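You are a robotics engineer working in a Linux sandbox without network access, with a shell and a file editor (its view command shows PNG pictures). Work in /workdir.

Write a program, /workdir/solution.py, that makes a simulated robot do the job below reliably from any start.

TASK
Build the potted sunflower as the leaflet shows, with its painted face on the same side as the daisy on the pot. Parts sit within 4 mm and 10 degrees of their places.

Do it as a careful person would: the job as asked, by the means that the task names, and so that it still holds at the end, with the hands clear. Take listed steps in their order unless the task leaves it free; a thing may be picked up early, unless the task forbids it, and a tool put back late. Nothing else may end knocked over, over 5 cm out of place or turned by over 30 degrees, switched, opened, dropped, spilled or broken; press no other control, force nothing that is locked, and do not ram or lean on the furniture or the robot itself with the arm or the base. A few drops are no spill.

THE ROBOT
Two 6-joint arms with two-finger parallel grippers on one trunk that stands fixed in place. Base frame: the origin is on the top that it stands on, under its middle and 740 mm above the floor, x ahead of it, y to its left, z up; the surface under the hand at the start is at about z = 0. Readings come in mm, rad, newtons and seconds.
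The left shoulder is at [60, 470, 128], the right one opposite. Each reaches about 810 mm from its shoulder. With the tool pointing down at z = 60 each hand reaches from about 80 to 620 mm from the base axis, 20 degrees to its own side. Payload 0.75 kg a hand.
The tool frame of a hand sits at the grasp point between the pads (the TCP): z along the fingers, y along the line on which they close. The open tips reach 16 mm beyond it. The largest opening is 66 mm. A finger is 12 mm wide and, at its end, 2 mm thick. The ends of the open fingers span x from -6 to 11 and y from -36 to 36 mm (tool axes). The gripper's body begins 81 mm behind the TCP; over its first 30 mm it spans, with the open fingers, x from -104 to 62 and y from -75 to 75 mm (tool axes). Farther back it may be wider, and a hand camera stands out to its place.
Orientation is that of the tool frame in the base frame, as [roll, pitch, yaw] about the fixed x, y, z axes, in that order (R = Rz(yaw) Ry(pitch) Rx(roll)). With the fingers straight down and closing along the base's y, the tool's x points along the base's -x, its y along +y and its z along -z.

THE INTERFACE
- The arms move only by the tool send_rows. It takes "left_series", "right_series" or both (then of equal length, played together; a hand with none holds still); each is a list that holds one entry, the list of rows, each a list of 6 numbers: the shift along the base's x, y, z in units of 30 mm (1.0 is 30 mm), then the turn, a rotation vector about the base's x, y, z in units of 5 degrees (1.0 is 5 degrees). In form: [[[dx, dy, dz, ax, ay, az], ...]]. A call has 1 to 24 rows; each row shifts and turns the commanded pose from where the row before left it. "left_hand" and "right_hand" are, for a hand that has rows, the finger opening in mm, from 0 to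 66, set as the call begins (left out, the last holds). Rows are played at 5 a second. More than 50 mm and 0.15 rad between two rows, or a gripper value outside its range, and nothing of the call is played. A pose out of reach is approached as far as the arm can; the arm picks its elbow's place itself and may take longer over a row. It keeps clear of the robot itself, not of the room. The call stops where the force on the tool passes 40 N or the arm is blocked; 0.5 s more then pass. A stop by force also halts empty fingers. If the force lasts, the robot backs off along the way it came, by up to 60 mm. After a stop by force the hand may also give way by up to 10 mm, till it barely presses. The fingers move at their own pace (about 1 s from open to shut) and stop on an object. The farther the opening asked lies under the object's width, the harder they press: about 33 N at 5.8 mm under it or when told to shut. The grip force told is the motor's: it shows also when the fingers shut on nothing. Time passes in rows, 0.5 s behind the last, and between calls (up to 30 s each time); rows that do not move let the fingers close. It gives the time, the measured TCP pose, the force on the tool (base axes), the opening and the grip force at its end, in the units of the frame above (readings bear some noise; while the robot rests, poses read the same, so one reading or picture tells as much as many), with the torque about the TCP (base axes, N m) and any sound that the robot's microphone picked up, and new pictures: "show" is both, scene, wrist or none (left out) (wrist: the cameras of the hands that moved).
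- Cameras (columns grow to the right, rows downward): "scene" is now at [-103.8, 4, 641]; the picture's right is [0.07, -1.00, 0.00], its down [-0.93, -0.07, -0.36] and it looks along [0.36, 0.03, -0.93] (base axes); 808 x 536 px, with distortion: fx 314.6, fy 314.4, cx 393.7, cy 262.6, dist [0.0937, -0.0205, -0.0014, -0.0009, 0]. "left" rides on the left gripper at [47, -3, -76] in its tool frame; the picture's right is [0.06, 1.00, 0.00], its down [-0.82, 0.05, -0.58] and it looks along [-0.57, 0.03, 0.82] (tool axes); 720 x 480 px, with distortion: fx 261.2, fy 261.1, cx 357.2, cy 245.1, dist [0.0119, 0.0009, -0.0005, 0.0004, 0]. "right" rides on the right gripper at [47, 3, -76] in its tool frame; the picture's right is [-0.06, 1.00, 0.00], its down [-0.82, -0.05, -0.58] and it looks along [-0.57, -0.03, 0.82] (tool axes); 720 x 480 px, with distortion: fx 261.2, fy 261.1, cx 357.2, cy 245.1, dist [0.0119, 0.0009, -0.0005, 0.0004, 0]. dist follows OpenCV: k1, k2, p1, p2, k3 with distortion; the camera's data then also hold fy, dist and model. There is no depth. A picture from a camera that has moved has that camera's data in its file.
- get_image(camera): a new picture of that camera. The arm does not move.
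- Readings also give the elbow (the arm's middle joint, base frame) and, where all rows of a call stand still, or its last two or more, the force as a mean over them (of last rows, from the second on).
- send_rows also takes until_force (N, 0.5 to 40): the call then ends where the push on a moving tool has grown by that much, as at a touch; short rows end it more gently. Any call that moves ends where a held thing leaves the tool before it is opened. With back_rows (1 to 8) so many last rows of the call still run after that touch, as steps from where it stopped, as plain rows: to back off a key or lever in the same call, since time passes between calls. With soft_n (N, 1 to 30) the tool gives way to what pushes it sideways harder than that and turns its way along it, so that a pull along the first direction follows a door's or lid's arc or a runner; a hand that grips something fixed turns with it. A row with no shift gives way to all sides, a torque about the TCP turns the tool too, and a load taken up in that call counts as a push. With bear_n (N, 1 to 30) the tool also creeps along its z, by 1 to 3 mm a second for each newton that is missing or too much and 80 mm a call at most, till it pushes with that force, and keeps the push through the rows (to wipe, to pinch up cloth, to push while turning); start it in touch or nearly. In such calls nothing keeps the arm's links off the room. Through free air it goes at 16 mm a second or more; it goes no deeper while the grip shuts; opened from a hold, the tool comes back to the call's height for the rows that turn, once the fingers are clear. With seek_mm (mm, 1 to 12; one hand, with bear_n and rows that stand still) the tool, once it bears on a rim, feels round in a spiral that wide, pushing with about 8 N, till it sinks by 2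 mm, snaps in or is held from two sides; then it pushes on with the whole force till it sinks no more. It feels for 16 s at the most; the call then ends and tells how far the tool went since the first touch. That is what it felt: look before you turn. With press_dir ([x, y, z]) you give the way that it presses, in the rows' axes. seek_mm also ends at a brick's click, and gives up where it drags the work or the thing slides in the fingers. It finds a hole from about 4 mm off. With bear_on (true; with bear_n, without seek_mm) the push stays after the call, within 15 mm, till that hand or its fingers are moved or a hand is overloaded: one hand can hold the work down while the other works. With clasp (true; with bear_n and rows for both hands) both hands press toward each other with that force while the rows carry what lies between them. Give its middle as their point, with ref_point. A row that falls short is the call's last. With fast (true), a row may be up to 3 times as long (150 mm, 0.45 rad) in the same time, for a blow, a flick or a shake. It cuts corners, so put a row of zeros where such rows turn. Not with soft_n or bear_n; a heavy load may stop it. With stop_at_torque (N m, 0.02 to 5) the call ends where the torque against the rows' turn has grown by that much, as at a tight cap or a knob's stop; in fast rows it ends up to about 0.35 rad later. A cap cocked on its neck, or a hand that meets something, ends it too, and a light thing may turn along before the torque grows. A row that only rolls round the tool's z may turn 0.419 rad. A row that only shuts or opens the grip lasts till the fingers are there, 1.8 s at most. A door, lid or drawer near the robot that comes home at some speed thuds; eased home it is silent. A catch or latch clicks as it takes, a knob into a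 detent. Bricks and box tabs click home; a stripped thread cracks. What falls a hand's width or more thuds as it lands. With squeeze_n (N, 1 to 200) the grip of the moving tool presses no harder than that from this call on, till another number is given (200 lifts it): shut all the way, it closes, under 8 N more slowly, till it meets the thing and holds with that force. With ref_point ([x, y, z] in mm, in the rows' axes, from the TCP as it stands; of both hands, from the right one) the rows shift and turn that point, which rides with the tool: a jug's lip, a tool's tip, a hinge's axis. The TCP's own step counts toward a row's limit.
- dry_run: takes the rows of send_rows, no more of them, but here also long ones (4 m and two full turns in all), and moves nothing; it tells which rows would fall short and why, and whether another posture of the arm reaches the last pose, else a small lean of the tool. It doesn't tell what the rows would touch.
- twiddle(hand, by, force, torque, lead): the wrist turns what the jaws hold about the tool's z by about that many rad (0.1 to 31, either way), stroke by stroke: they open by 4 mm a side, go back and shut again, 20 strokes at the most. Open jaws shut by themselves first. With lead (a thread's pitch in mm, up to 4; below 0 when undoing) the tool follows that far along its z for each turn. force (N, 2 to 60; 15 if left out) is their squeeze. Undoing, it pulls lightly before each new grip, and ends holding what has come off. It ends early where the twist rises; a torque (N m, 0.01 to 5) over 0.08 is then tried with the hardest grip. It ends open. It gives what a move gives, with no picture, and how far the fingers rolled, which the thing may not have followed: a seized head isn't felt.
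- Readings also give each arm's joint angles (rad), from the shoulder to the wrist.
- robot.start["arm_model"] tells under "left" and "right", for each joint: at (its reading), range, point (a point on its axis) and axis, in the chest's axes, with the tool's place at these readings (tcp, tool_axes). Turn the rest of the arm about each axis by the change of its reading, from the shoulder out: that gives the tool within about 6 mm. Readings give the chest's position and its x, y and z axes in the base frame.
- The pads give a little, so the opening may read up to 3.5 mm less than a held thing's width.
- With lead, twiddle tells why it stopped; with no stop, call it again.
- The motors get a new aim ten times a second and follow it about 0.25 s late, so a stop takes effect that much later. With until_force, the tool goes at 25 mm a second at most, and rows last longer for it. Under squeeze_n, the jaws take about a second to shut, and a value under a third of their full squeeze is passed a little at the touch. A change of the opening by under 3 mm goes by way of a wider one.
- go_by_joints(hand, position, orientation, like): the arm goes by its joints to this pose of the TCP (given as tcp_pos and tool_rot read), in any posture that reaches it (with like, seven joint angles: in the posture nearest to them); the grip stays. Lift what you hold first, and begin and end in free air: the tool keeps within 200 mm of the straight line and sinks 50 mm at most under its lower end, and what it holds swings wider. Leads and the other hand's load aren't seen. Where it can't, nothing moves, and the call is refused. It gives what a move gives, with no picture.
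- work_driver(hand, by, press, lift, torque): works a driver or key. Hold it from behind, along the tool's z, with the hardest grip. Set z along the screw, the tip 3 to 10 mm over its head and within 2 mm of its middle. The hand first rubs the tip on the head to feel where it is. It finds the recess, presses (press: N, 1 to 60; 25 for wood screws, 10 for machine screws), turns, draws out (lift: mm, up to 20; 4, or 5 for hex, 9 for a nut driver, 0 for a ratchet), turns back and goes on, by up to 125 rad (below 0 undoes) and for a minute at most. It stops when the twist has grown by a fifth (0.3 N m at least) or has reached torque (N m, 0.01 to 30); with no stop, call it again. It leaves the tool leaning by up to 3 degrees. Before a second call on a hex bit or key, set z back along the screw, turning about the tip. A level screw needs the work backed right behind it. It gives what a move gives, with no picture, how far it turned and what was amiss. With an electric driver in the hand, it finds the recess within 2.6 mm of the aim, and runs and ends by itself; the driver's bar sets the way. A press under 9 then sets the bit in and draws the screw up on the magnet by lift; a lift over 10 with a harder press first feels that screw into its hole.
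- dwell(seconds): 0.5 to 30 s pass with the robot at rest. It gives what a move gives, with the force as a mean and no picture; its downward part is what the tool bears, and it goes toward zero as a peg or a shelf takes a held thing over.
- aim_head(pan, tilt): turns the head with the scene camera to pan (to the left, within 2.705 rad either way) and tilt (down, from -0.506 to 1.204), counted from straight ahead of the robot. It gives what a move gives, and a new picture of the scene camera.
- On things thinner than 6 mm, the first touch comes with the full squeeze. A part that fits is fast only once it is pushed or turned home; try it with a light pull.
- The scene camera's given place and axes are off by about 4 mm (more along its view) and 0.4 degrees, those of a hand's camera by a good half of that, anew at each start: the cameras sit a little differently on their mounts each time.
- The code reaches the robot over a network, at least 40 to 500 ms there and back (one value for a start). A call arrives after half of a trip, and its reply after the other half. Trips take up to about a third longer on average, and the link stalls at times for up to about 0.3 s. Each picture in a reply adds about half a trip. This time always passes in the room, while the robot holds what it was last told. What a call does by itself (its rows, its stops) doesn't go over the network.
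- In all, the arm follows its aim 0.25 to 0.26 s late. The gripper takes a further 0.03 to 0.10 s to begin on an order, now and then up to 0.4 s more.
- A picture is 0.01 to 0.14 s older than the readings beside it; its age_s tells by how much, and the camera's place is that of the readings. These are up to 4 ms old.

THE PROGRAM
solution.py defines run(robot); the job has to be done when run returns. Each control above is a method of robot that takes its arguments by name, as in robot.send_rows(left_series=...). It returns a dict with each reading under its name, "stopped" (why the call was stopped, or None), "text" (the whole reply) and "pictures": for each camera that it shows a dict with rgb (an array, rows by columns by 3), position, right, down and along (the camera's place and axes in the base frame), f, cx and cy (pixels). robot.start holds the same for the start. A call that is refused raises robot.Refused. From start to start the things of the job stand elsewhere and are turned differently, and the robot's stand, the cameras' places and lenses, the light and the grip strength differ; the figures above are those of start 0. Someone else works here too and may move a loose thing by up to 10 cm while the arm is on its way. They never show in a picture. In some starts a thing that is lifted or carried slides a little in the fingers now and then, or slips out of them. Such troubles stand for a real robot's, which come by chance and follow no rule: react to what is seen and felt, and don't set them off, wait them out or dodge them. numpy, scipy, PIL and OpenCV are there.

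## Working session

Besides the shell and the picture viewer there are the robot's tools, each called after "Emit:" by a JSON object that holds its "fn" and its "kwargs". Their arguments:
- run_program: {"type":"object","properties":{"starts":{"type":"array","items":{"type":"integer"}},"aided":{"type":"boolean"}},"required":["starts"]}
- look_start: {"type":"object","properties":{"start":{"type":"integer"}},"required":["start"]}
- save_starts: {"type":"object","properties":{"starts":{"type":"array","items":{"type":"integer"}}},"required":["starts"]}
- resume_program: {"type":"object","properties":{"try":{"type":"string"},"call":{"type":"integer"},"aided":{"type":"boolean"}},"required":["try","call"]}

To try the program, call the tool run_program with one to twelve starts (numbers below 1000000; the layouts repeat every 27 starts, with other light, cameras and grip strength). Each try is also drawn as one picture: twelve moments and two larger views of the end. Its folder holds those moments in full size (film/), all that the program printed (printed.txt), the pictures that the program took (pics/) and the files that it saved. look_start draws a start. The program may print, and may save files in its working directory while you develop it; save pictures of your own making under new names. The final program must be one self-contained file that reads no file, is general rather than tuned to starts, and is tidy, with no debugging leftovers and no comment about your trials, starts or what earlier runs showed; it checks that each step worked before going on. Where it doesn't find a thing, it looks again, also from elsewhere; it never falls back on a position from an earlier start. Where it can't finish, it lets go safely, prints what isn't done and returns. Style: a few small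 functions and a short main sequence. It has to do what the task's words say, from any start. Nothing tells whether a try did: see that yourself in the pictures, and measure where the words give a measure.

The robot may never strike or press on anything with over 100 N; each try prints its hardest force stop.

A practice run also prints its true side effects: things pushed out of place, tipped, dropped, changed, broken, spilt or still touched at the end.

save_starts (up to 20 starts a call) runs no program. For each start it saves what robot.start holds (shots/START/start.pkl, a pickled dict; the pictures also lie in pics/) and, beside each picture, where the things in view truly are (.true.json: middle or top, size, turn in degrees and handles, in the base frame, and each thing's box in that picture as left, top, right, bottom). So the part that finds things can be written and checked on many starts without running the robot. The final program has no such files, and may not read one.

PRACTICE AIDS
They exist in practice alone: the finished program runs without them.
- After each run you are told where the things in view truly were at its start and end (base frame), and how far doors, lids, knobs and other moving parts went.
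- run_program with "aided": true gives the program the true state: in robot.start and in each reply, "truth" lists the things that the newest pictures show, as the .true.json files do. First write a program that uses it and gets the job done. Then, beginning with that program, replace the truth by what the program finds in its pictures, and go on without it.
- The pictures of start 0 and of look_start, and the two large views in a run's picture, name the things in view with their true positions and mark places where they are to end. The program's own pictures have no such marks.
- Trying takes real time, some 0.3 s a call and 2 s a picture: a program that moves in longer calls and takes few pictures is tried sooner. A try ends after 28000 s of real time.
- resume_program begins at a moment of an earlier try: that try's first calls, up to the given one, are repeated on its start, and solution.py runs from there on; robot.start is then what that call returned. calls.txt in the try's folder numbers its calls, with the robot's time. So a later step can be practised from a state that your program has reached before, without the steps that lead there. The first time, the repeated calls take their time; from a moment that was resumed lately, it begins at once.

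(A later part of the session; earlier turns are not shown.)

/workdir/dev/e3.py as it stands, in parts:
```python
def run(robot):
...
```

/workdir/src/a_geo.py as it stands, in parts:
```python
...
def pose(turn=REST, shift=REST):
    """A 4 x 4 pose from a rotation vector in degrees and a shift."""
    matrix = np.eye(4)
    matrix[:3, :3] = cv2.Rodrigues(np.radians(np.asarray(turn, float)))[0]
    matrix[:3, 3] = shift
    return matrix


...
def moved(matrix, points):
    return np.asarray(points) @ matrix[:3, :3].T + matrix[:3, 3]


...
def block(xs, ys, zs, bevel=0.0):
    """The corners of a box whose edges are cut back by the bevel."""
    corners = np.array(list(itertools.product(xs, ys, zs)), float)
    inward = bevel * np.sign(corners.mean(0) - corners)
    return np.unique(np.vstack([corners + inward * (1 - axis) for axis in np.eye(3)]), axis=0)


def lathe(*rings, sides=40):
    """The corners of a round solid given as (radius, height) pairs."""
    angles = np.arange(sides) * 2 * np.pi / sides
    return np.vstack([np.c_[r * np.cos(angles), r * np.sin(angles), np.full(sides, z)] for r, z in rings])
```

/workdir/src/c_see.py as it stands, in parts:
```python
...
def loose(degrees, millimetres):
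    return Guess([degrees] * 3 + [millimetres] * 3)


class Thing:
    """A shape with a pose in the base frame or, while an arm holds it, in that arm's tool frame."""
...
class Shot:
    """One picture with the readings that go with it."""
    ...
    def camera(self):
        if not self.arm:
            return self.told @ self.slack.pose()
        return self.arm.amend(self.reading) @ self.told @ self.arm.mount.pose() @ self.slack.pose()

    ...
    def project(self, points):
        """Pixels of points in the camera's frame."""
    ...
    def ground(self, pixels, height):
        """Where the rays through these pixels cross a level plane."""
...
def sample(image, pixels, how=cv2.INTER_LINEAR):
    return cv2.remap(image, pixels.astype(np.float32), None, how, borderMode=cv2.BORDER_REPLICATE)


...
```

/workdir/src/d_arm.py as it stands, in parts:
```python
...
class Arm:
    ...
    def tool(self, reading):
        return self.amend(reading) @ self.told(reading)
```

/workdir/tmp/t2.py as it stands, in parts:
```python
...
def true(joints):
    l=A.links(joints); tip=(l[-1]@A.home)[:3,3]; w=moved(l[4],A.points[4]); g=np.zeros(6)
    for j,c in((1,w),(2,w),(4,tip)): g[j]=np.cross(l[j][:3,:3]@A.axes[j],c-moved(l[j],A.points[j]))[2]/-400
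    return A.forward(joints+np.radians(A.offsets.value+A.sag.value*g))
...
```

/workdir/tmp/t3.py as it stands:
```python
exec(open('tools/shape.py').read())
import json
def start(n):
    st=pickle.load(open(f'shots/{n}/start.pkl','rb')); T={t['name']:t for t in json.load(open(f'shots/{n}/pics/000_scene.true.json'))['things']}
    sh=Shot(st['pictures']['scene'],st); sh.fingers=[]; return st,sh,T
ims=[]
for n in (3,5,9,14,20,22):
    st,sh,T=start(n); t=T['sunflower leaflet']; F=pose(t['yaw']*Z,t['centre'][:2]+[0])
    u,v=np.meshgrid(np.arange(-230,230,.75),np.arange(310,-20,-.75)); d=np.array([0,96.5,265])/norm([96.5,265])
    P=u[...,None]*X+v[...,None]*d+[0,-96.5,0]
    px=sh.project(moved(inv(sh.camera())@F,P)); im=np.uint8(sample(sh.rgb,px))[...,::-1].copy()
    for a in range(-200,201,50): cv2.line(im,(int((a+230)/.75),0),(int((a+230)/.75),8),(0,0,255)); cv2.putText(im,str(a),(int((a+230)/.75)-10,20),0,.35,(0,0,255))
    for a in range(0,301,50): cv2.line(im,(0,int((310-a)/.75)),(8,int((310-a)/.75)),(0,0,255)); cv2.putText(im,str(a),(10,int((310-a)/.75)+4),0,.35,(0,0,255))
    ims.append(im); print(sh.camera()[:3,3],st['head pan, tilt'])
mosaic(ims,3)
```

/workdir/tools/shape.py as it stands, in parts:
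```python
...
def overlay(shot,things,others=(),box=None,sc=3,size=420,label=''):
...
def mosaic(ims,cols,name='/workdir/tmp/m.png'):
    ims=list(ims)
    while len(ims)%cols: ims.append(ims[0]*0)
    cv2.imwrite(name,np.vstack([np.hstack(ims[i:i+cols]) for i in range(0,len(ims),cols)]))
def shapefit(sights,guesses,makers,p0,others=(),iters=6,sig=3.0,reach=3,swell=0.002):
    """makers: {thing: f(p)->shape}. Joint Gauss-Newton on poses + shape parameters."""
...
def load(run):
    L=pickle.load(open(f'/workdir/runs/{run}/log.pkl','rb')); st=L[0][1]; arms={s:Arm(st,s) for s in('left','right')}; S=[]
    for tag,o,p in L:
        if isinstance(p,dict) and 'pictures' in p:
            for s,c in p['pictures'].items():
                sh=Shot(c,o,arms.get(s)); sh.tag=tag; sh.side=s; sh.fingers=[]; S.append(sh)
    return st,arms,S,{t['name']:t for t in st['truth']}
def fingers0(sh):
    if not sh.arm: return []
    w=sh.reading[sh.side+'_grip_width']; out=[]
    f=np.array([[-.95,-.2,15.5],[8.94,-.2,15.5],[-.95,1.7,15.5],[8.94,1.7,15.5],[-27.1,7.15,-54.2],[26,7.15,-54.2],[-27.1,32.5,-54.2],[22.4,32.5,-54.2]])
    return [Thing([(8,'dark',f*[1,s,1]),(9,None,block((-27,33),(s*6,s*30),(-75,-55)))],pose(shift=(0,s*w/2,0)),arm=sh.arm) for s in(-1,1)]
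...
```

View /workdir/tmp/m.png

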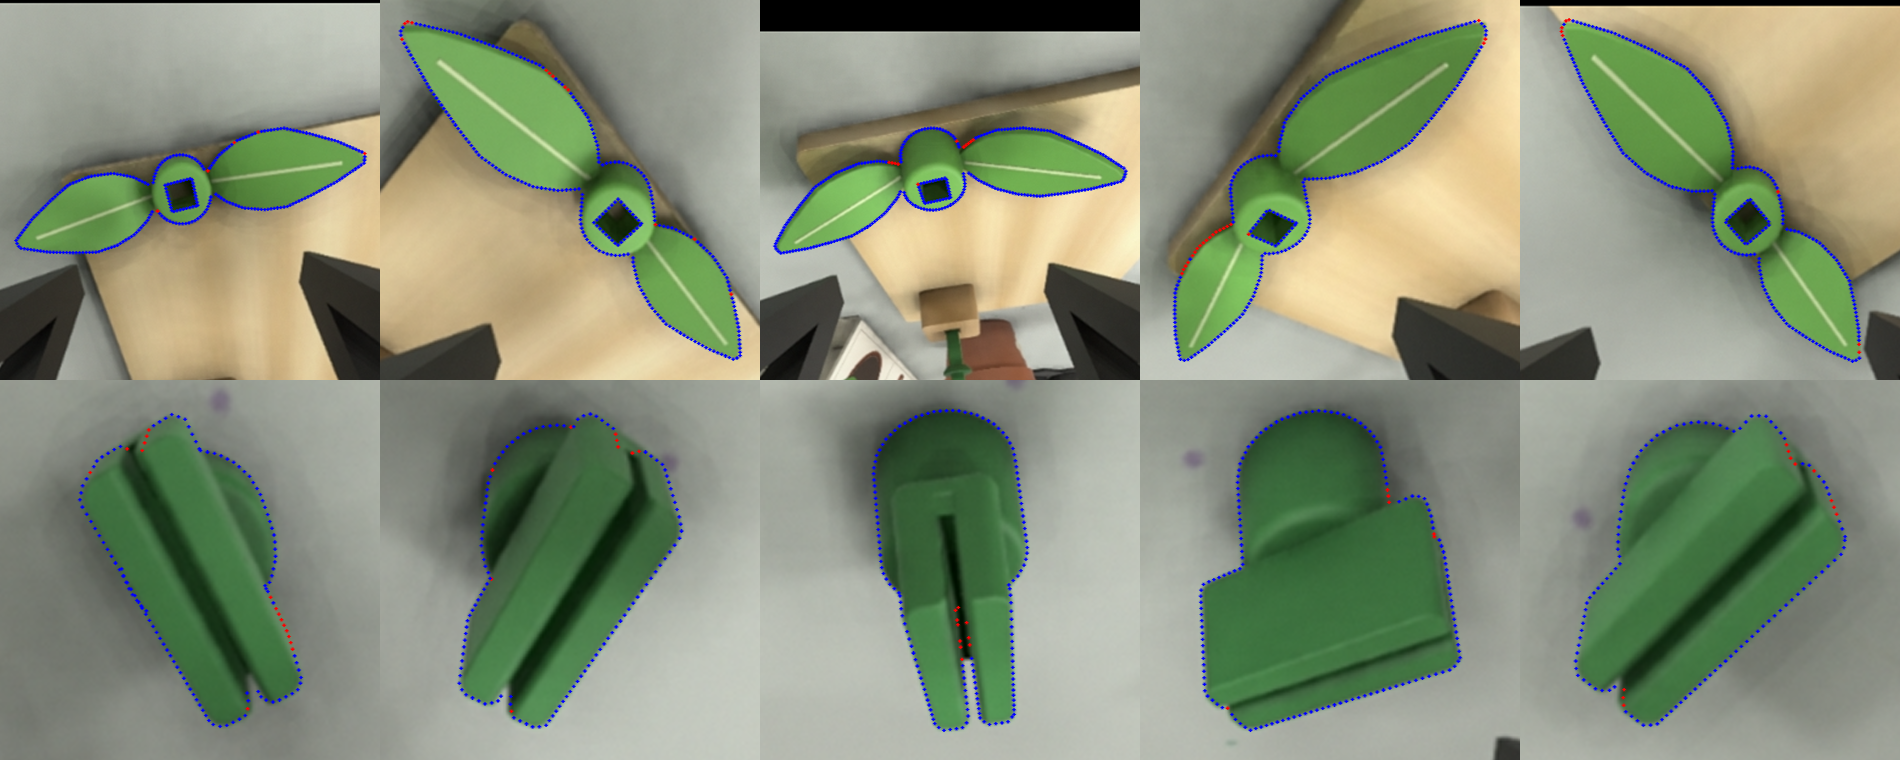

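```bash
cd /workdir; cat >> tools/shape.py <<'E'
import json
def truth(n):
    T={}
    for c in('scene','left','right'): T.update({t['name']:t for t in json.load(open(f'/workdir/shots/{n}/pics/000_{c}.true.json'))['things']})
    return T
def start(n):
    st=pickle.load(open(f'/workdir/shots/{n}/start.pkl','rb')); sh=Shot(st['pictures']['scene'],st); sh.fingers=[]; return st,sh,truth(n)
E
python - <<'E'
import re
s=open('/workdir/tmp/t3.py').read()
s=s[:s.index('import json')]+"for n in range(27):\n    T=truth(n)\n    if len(T)!=8: print(n,list(T))\n"+s[s.index('ims=[]'):].replace('(3,5,9,14,20,22)','(3,5,9,14,21,22)')
open('/workdir/tmp/t3.py','w').write(s)
E
python tmp/t3.py
```

```text
6 ['daisy pot', 'square stem', 'leaf pair', 'disc clip', 'sunflower disc', 'sunflower leaflet', 'sunflower disc holder', 'flower parts board', 'brush box']
15 ['daisy pot', 'square stem', 'leaf pair', 'disc clip', 'sunflower disc', 'sunflower leaflet', 'sunflower disc holder', 'flower parts board', 'brush box']
17 ['daisy pot', 'square stem', 'leaf pair', 'disc clip', 'sunflower disc', 'sunflower disc holder', 'brush box']
21 ['daisy pot', 'square stem', 'leaf pair', 'disc clip', 'sunflower disc', 'flower parts board', 'sunflower disc holder']
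[-89.5  12.1 655.1] [0.169, 0.981]
[-99.7  18.3 646.5] [0.295, 1.108]
[-104.2    8.1  641. ] [0.145, 1.201]
[-103.2   12.3  642.4] [0.215, 1.176]Traceback (most recent call last):
  File "/workdir/tmp/t3.py", line 7, in <module>
    st,sh,T=start(n); t=T['sunflower leaflet']; F=pose(t['yaw']*Z,t['centre'][:2]+[0])
                        ~^^^^^^^^^^^^^^^^^^^^^
KeyError: 'sunflower leaflet'
```

View /workdir/tmp/m.png

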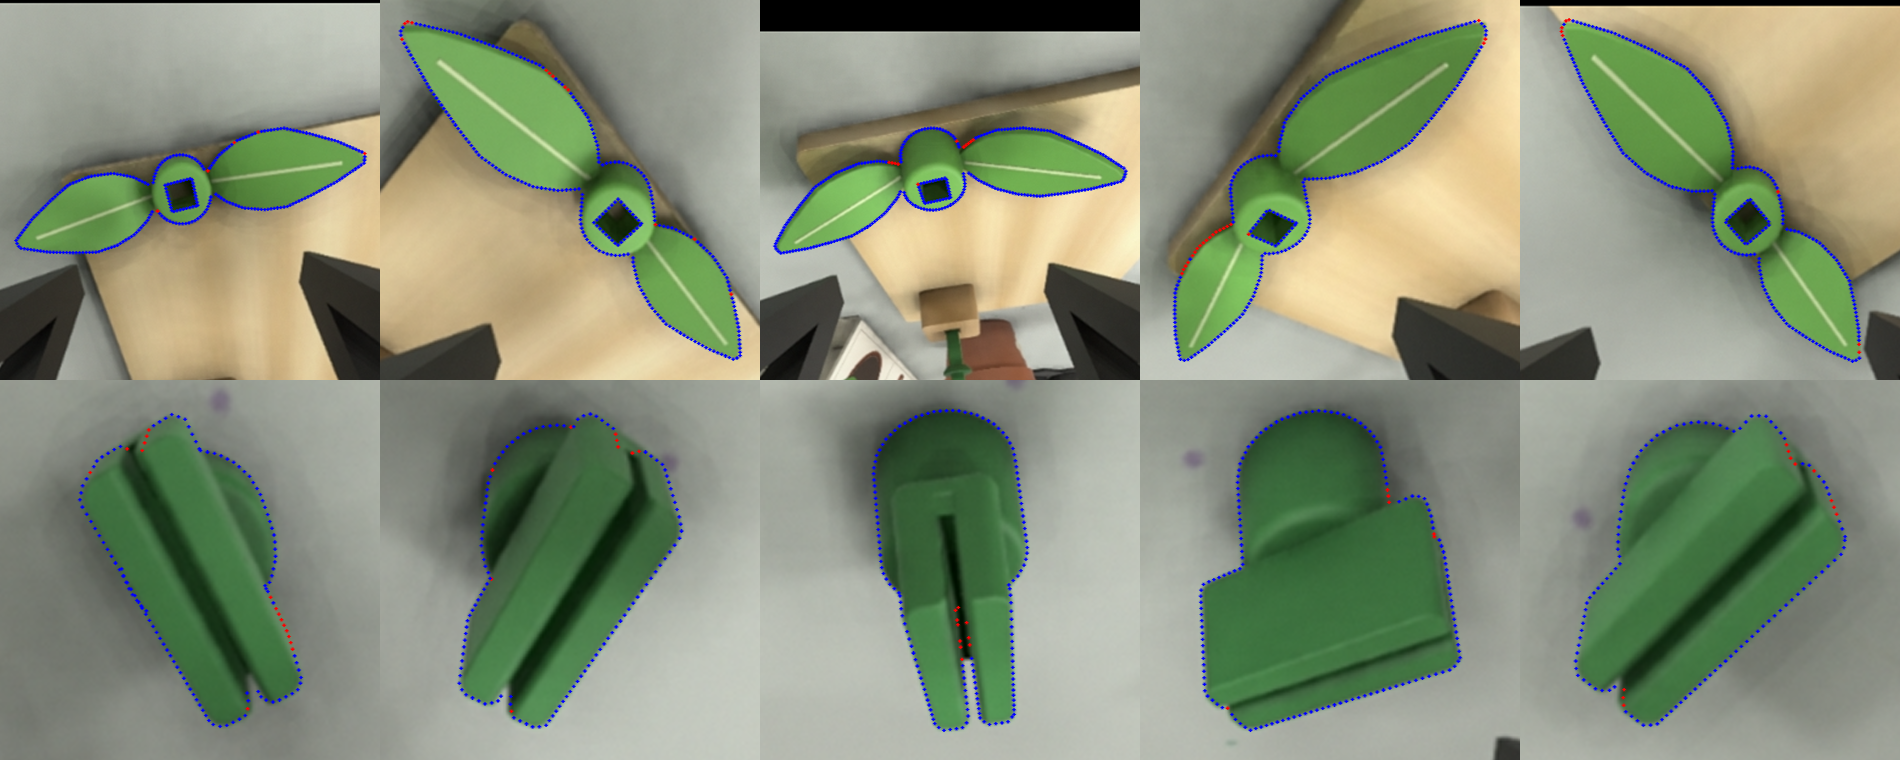

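```bash
cd /workdir; sed -i 's/(3,5,9,14,21,22)/(3,5,9,14,12,22)/' tmp/t3.py; python tmp/t3.py >/dev/null && python - <<'E'
exec(open('/workdir/tools/shape.py').read())
for n in (6,15,17): print(truth(n)['brush box'])
mosaic([cv2.resize(cv2.imread(f'/workdir/shots/{n}/pics/000_scene.png'),None,fx=.8,fy=.8,interpolation=cv2.INTER_AREA) for n in (6,15,17,21)],2,'/workdir/tmp/m2.png')
E
```

```text
{'name': 'brush box', 'centre': [270.0, -723.0, 10.0], 'size': [150.0, 36.0, 20.0], 'yaw': 1.0, 'tilt': 0, 'foot_top_z': [0.0, 20.0], 'box': [-21, -9, 63, 83]}
{'name': 'brush box', 'centre': [270.0, -723.0, 10.0], 'size': [150.0, 36.0, 20.0], 'yaw': 1.0, 'tilt': 0, 'foot_top_z': [0.0, 20.0], 'box': [-21, 3, 47, 104]}
{'name': 'brush box', 'centre': [220.0, -773.0, 10.0], 'size': [150.0, 36.0, 20.0], 'yaw': 1.0, 'tilt': 0, 'foot_top_z': [0.0, 20.0], 'box': [64, -6, 160, 114]}
```

View /workdir/tmp/m.png

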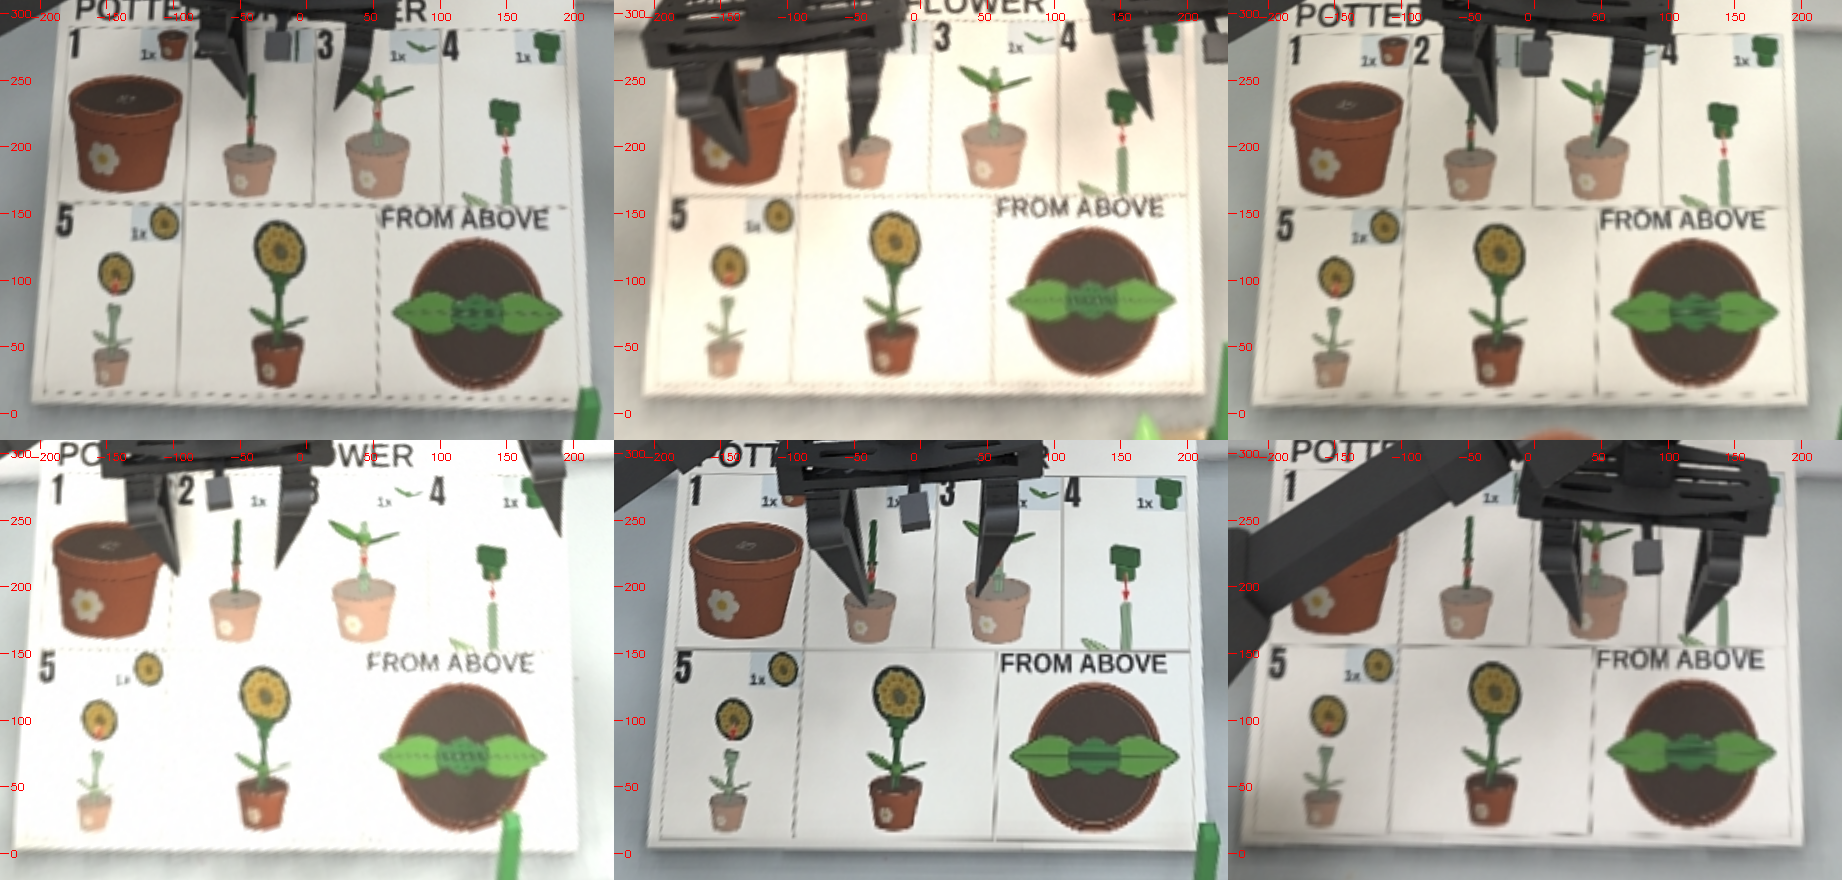

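View /workdir/tmp/m2.png

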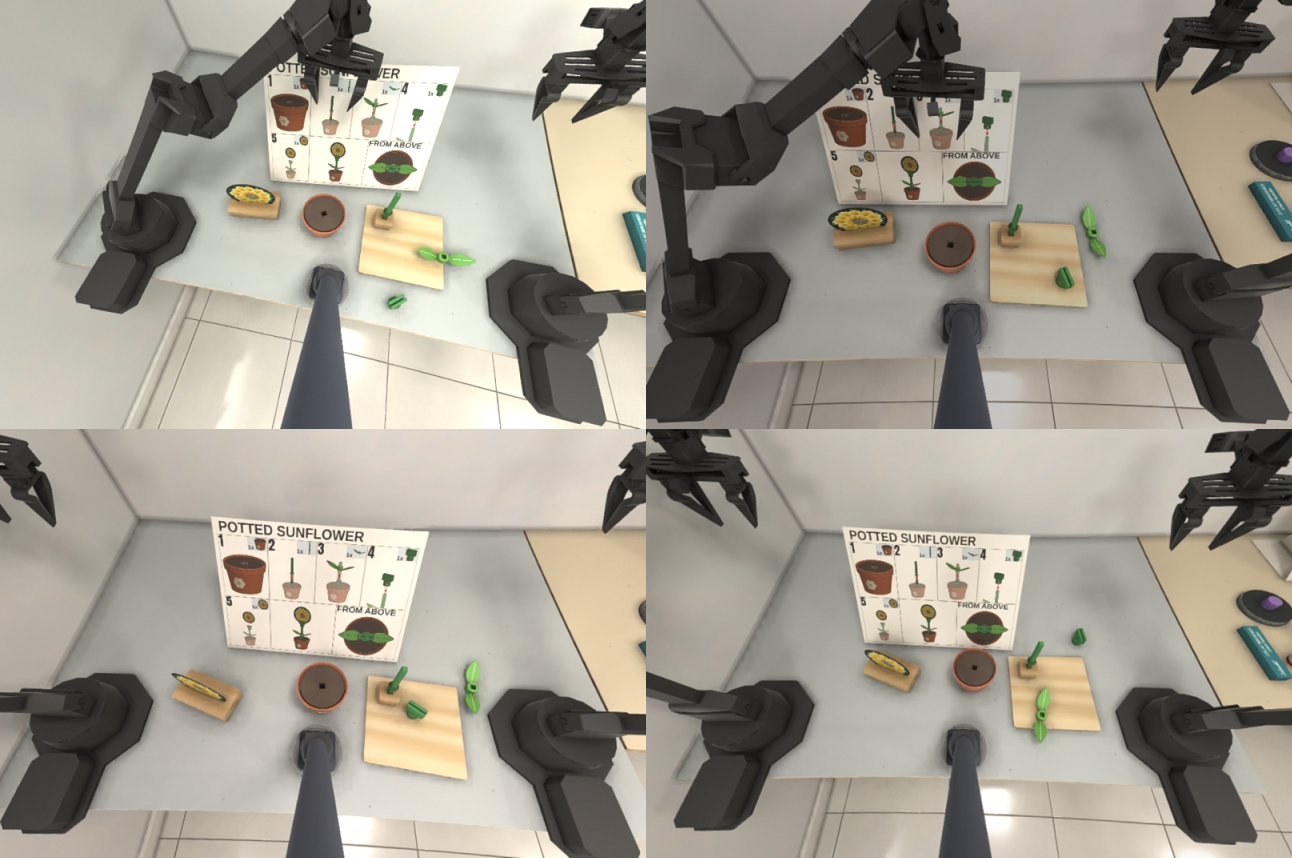

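```bash
cd /workdir; cat > tmp/t4.py <<'E'
exec(open('tools/shape.py').read())
# leaflet drawings + mast from scene pictures
def sheet(uv,lean): 
    uv=np.array(uv,float); return np.c_[uv[:,0],-96.5+uv[:,1]*np.sin(np.radians(lean)),3+uv[:,1]*np.cos(np.radians(lean))]
def leaflet(p):
    lean=p[0]; c=lathe((p[3],0),sides=20)[:,:2]+p[1:3]
    pot=[[p[4]-p[5],p[6]],[p[4]+p[5],p[6]],[p[4]-p[7],p[8]],[p[4]+p[7],p[8]],[p[4]-18,p[8]-6],[p[4]+18,p[8]-6],[p[4]-22,p[6]+12],[p[4]+22,p[6]+12]]
    return [(1,'dark',sheet(c,lean)),(1,'dark',sheet(pot,lean))]
def mast(p): 
    a=lathe((p[0],0),sides=24); return [(1,'dark',np.vstack([a+[p[1],0,100],a+[p[2],0,500]]))]
pl=np.array([27,128,72,52,-148,45,220,34,162.]); pm=np.array([24,-10,-130.])
SL=[];SM=[];mk={}; M=Thing(mast(pm),pose()); G=[]
for n in (17,18,19,20,23,24,25,26,3,12,9):
    st,sh,T=start(n)
    SM.append((sh,M))
    if 'sunflower leaflet' in T:
        t=T['sunflower leaflet']; L=Thing(leaflet(pl),pose(t['yaw']*Z,t['centre'][:2]+[0])); mk[L]=leaflet; SL.append((sh,L))
for r in (6,3): pl=shapefit(SL,[],mk,pl,sig=5.,reach=r,swell=.1)
for r in (30,12,4): pm=shapefit(SM,[],{M:mast},pm,sig=20.,reach=r,swell=.1)
ims=[overlay(s,[t],size=400) for s,t in SL[:3]+SM[:2]]
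st,arms,S,T=load('006_start13')
for k,(o,m) in pickle.load(open('tmp/cal13.pkl','rb')).items(): arms[k].offsets.value[:]=o; arms[k].mount.value[:]=m
for s in S: s.fingers=fingers0(s)
print(T['sunflower disc'],T['sunflower disc holder'])
D=Thing([(3,'dark',moved(pose(90*X),lathe((60,-.6),(60,.6),sides=60)))],pose(T['sunflower disc']['yaw']*Z,T['sunflower disc']['centre']),loose(3,4))
sd=[(s,D) for s in S if s.tag=='disc']; print(fit(sd,[D.guess],reaches=(10,6,4,3,2)),D.guess.value)
ims+=[overlay(s,[t],size=400) for s,t in sd]
mosaic(ims,5)
E
python tmp/t4.py
```

```text
p [  28.95  126.22   67.76   52.64 -149.78   45.83  224.29   30.98  157.56] swell -0.01 med px 0.185 n 231
p [  29.13  125.51   66.86   52.71 -150.89   46.09  223.54   30.97  156.58] swell -0.02 med px 0.191 n 228
p [  14.95   58.71 -132.97] swell 0.4 med px 2.745 n 1691
p [  13.41  152.59 -136.44] swell -0.05 med px 2.408 n 993
p [  13.82  144.6  -141.75] swell -0.01 med px 1.186 n 736
{'name': 'sunflower disc', 'centre': [154.0, 258.0, 70.0], 'size': [120.0, 120.0, 1.0], 'yaw': -122.0, 'tilt': 93, 'foot_top_z': [10.0, 130.0]} {'name': 'sunflower disc holder', 'centre': [156.0, 257.0, 16.0], 'size': [130.0, 70.0, 32.0], 'yaw': -122.0, 'tilt': 0, 'foot_top_z': [0.0, 32.0]}
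[[149 104]
 [157 123]
 [186 137]
 [154  69]
 [139  81]] [ 2.69 -0.32  0.78  1.76 -0.14  1.73]
```

View /workdir/tmp/m.png

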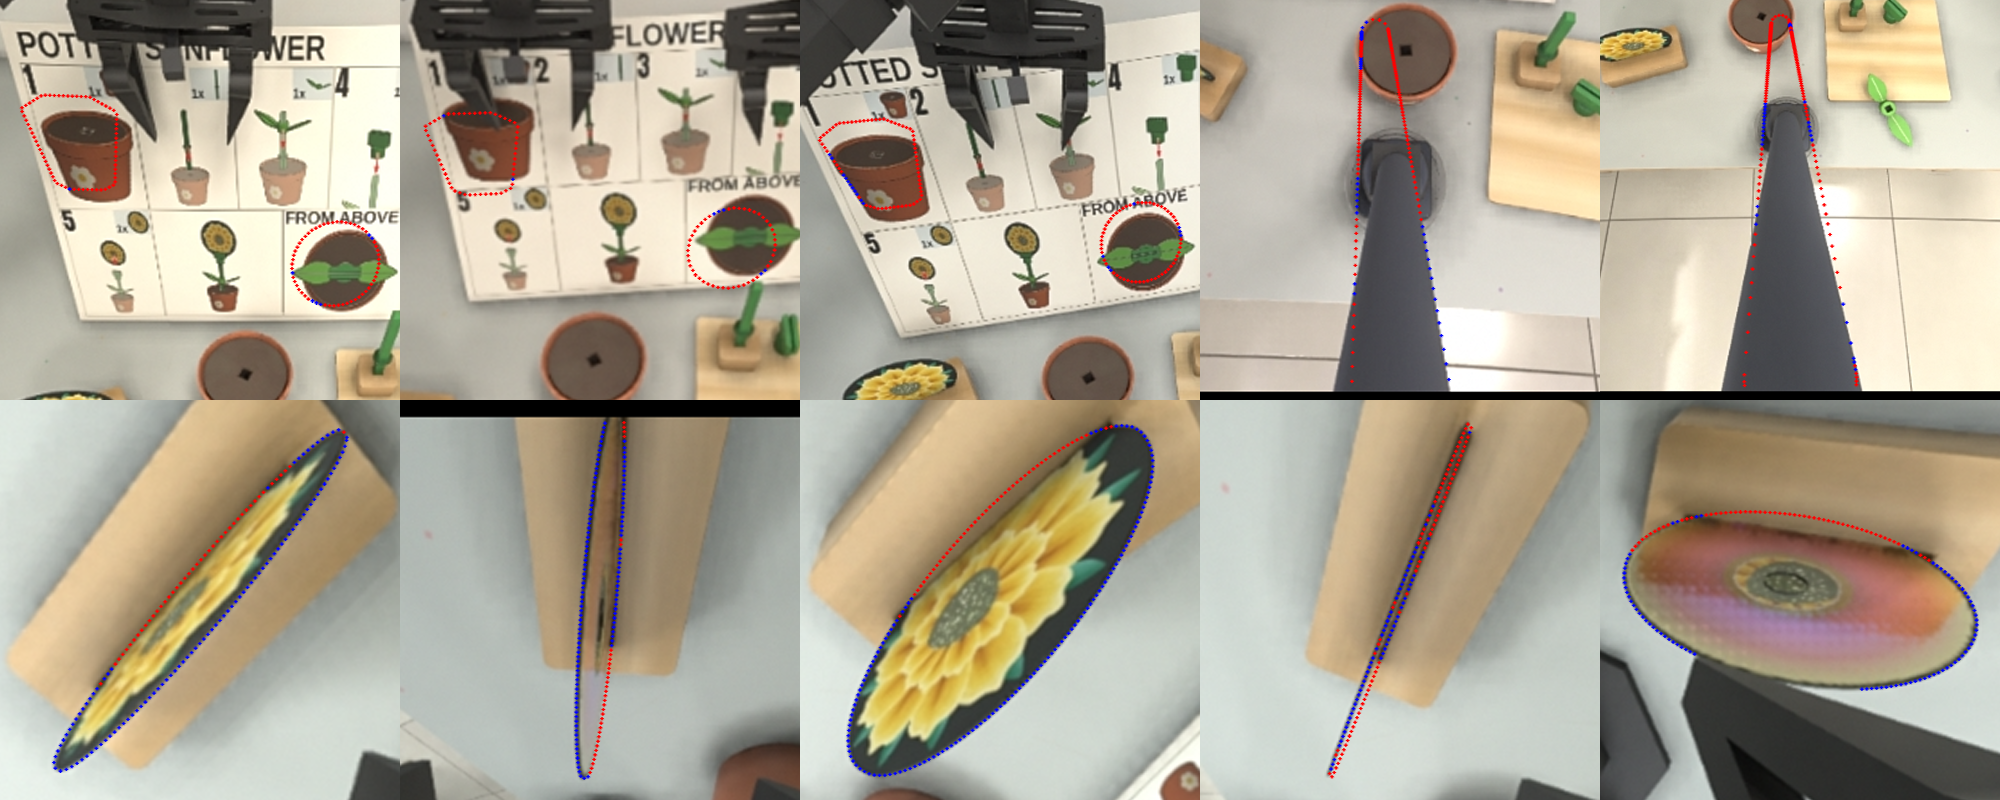

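```bash
cd /workdir; cat > tmp/t5.py <<'E'
exec(open('tools/shape.py').read())
ims=[]
for n in (18,19,23,12):
    st,sh,T=start(n); t=T['sunflower leaflet']; F=pose(t['yaw']*Z,t['centre'][:2]+[0]); a=np.radians(27)
    u,v=np.meshgrid(np.arange(-230,230,1.),np.arange(320,-20,-1.)); d=np.array([0,np.sin(a),np.cos(a)])
    P=u[...,None]*X+v[...,None]*d+[0,-96.5,0]
    px=sh.project(moved(inv(sh.camera())@F,P)); im=np.uint8(sample(sh.rgb,px))[...,::-1].copy()
    for a in range(-200,201,50): cv2.line(im,(a+230,0),(a+230,340),(0,0,255)); cv2.putText(im,str(a),(a+230,20),0,.35,(0,0,255))
    for a in range(0,301,50): cv2.line(im,(0,320-a),(460,320-a),(0,0,255)); cv2.putText(im,str(a),(10,320-a),0,.35,(0,0,255))
    ims.append(im)
    # mast width along rows
    g=sh.rgb.mean(2); cam=sh.camera()
    for row in range(360,535,40):
        c=int(sh.project(moved(inv(cam),[[-60,0,200]]))[0,0]); dark=g[row]<115; lab=np.cumsum(~dark); idx=np.where(dark)[0]; k=idx[np.argmin(abs(idx-c))]; run=np.where((lab==lab[k])&dark)[0]
        p=sh.ground([[run[0]-.5,row],[run[-1]+.5,row]],0)-cam[:3,3]; p/=norm(p,axis=1)[:,None]; half=np.arccos(p[0]@p[1])/2; m=p.sum(0)/norm(p.sum(0))
        print(n,row,[(cam[:3,3]+m*r/np.sin(half)).round() for r in (20,25)])
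mosaic(ims,4)
E
python tmp/t5.py
```

```text
18 360 [array([-79.,  -1., 279.]), array([-73.,  -1., 188.])]
18 400 [array([-114.,   -1.,  382.]), array([-117.,   -1.,  317.])]
18 440 [array([-132.,   -1.,  437.]), array([-139.,   -2.,  386.])]
18 480 [array([-143.,   -2.,  468.]), array([-153.,   -2.,  425.])]
18 520 [array([-150.,   -1.,  490.]), array([-162.,   -2.,  453.])]
19 360 [array([ -9.,   1., 259.]), array([ 12.,   2., 160.])]
19 400 [array([-59.,   2., 298.]), array([-50.,   3., 209.])]
19 440 [array([-94.,   3., 292.]), array([-95.,   4., 203.])]
19 480 [array([-119.,    2.,  364.]), array([-126.,    3.,  292.])]
19 520 [array([-133.,    2.,  410.]), array([-144.,    3.,  350.])]
23 360 [array([-66.,  -4., 249.]), array([-57.,  -4., 151.])]
23 400 [array([-106.,   -4.,  358.]), array([-107.,   -4.,  288.])]
23 440 [array([-127.,   -4.,  418.]), array([-133.,   -4.,  363.])]
23 480 [array([-139.,   -4.,  456.]), array([-148.,   -4.,  410.])]
23 520 [array([-147.,   -4.,  480.]), array([-158.,   -4.,  439.])]
12 360 [array([-41.,  -3., 328.]), array([-26.,  -3., 249.])]
12 400 [array([-60.,  -4., 213.]), array([-50.,  -4., 105.])]
12 440 [array([-97.,  -5., 324.]), array([-97.,  -5., 244.])]
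12 480 [array([-118.,   -6.,  389.]), array([-122.,   -6.,  325.])]
12 520 [array([-131.,   -6.,  426.]), array([-138.,   -6.,  372.])]
```

View /workdir/tmp/m.png

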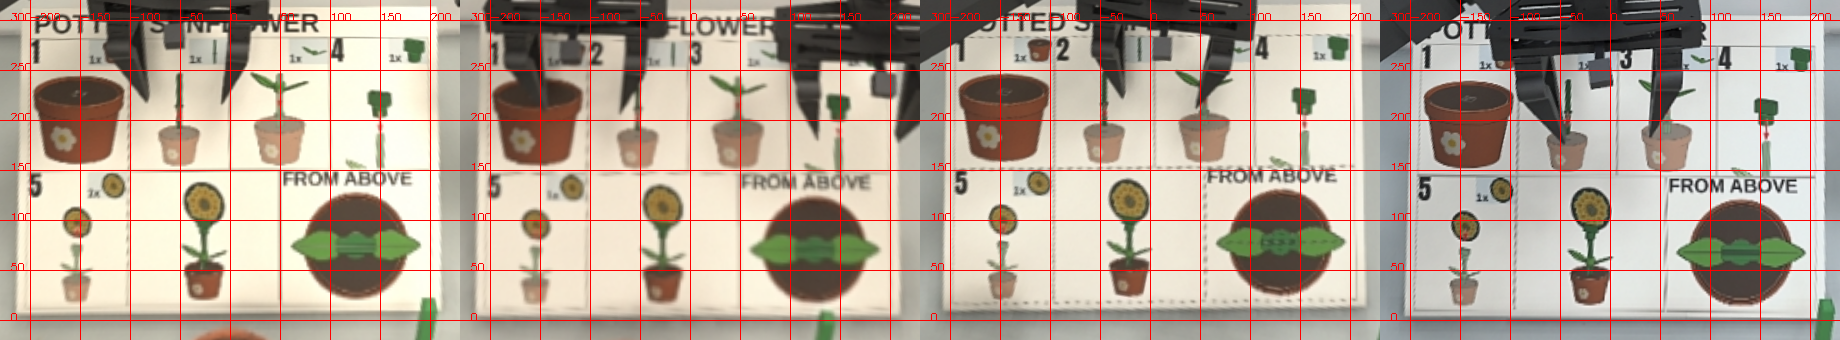

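```bash
cd /workdir
cat > src/b_shapes.py <<'E'


# ---------------------------------------------------------------- the things' shapes
# A shape lists convex solids as (layer, tint, corners). In a picture a higher layer hides a lower one;
# a solid without a tint is only an obstacle. Every part stands on its origin with the leaves' plane
# along x and the daisy's side toward -y; the disc has its origin in its middle.

def blade(side):
    widths = {0: 2, 0.05: 5.1, 0.13: 9.2, 0.25: 12.8, 0.4: 14.3, 0.55: 14, 0.7: 10.6, 0.85: 6.6, 1: 1.3}
    return np.array([[side * (11 + 54.9 * along - 0.39 * skin), edge * width, 5.9 + 24.2 * along + 0.92 * skin]
                     for along, width in widths.items() for edge in (-1, 1) for skin in (-1.25, 1.25)])


def drawing(points):
    return moved(pose(61 * X, (0, -96.5, 3)), np.c_[np.array(points)[:, :2], np.zeros(len(points))])


def square(half, *heights):
    return block((-half, half), (-half, half), heights)


POT = [(2, "clay", lathe((51.6, 58.6), (53.1, 74.6), (51.8, 76.1), sides=48)),
       (2, "clay", lathe((37.9, 0), (38.9, 1.5), (48.3, 58))), (3, "dark", square(5.45, 71.6))]
STEM = [(4, "green", square(4.95, 0, 150)), (4, "green", lathe((11, 62), (11, 64), sides=24))]
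LEAVES = [(4, "green", lathe((10.7, 0), (11.9, 1.2), (11.9, 17.7), (10.7, 18.9), sides=24)),
          (4, "green", blade(1)), (4, "green", blade(-1)), (5, "dark", square(5.37, 18.9))]
CLIP = [(4, "green", lathe((11.7, 0), (12.9, 1.2), (12.9, 18.5), (11.7, 19.7), sides=24)),
        (4, "green", block((-19.7, 19.7), (-7.7, 7.7), (19, 41), bevel=1.4))]
DISC = [(6, "any", moved(pose(90 * X), lathe((60, -0.6), (60, 0.6), sides=60)))]
SOCKET = [(0, None, square(22, -11, 28))]
HOLDER = [(0, None, block((-65, 65), (-35, 35), (-70, -38)))]
LEAFLET = [(0, None, np.vstack([block((-210, 210), (-97, 97), [0]), block((-210, 210), [48], [265])])),
           (1, "dark", drawing(lathe((52.7, 0), sides=20) + (125.5, 66.9, 0))),
           (1, "dark", drawing([(-151 + side * x, y) for side in (-1, 1) for x, y in ((18, 151), (31, 157), (46, 224), (22, 236))]))]
MAST = [(0, None, lathe((48, 0), (40, 45))), (0, None, np.vstack([lathe((25, 0)), lathe((25, 540)) - 162 * X]))]

FINGER = np.vstack([block((-0.95, 8.94), (-0.2, 1.7), [15.5]), block((-27.1, 26), [7.15], [-54.2]),
                    block((-27.1, 22.4), [32.5], [-54.2])])
KNUCKLE = block((-27, 33), (6, 30), (-75, -55))
HAND = [(9, None, block((-32, 35), (-75, 75), (-115, -78))), (9, None, block((-104, 62), (-30, 30), (-140, -70))),
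        (9, None, lathe((45, -115), (45, -200), sides=12))]


def fingers(opening):
    return [(layer, tint, (corners + Y * opening / 2) * [1, side, 1])
            for side in (-1, 1) for layer, tint, corners in ((8, "dark", FINGER), (9, None, KNUCKLE))]
E
cat > tmp/t6.py <<'E'
exec(open('tools/shape.py').read())
st,arms,S,T=load('006_start13')
for k,(o,m) in pickle.load(open('tmp/cal13.pkl','rb')).items(): arms[k].offsets.value[:]=o; arms[k].mount.value[:]=m
L=pickle.load(open('runs/006_start13/log.pkl','rb')); oth=[o for t,o,p in L if t=='other']
ims=[]
for i,s in enumerate([s for s in S if s.tag=='hand']):
    im=np.ascontiguousarray(s.lens['rgb'][...,::-1]); im=np.uint8(255*(im/255.)**.6); Tt=arms['right'].tool(oth[i//2])
    for _,_,c in HAND+fingers(66): cv2.polylines(im,[np.int32(s.project(rim(s,moved(inv(s.camera())@Tt,c))))],True,(0,0,255))
    for _,_,c in MAST: 
        r=rim(s,moved(inv(s.camera()),c))
        if len(r): cv2.polylines(im,[np.int32(s.project(r))],True,(255,0,0))
    ims.append(im[:400,60:660])
mosaic(ims[::2]+ims[1::2],3)
E
python tmp/t6.py
```

```text
(no output)
```

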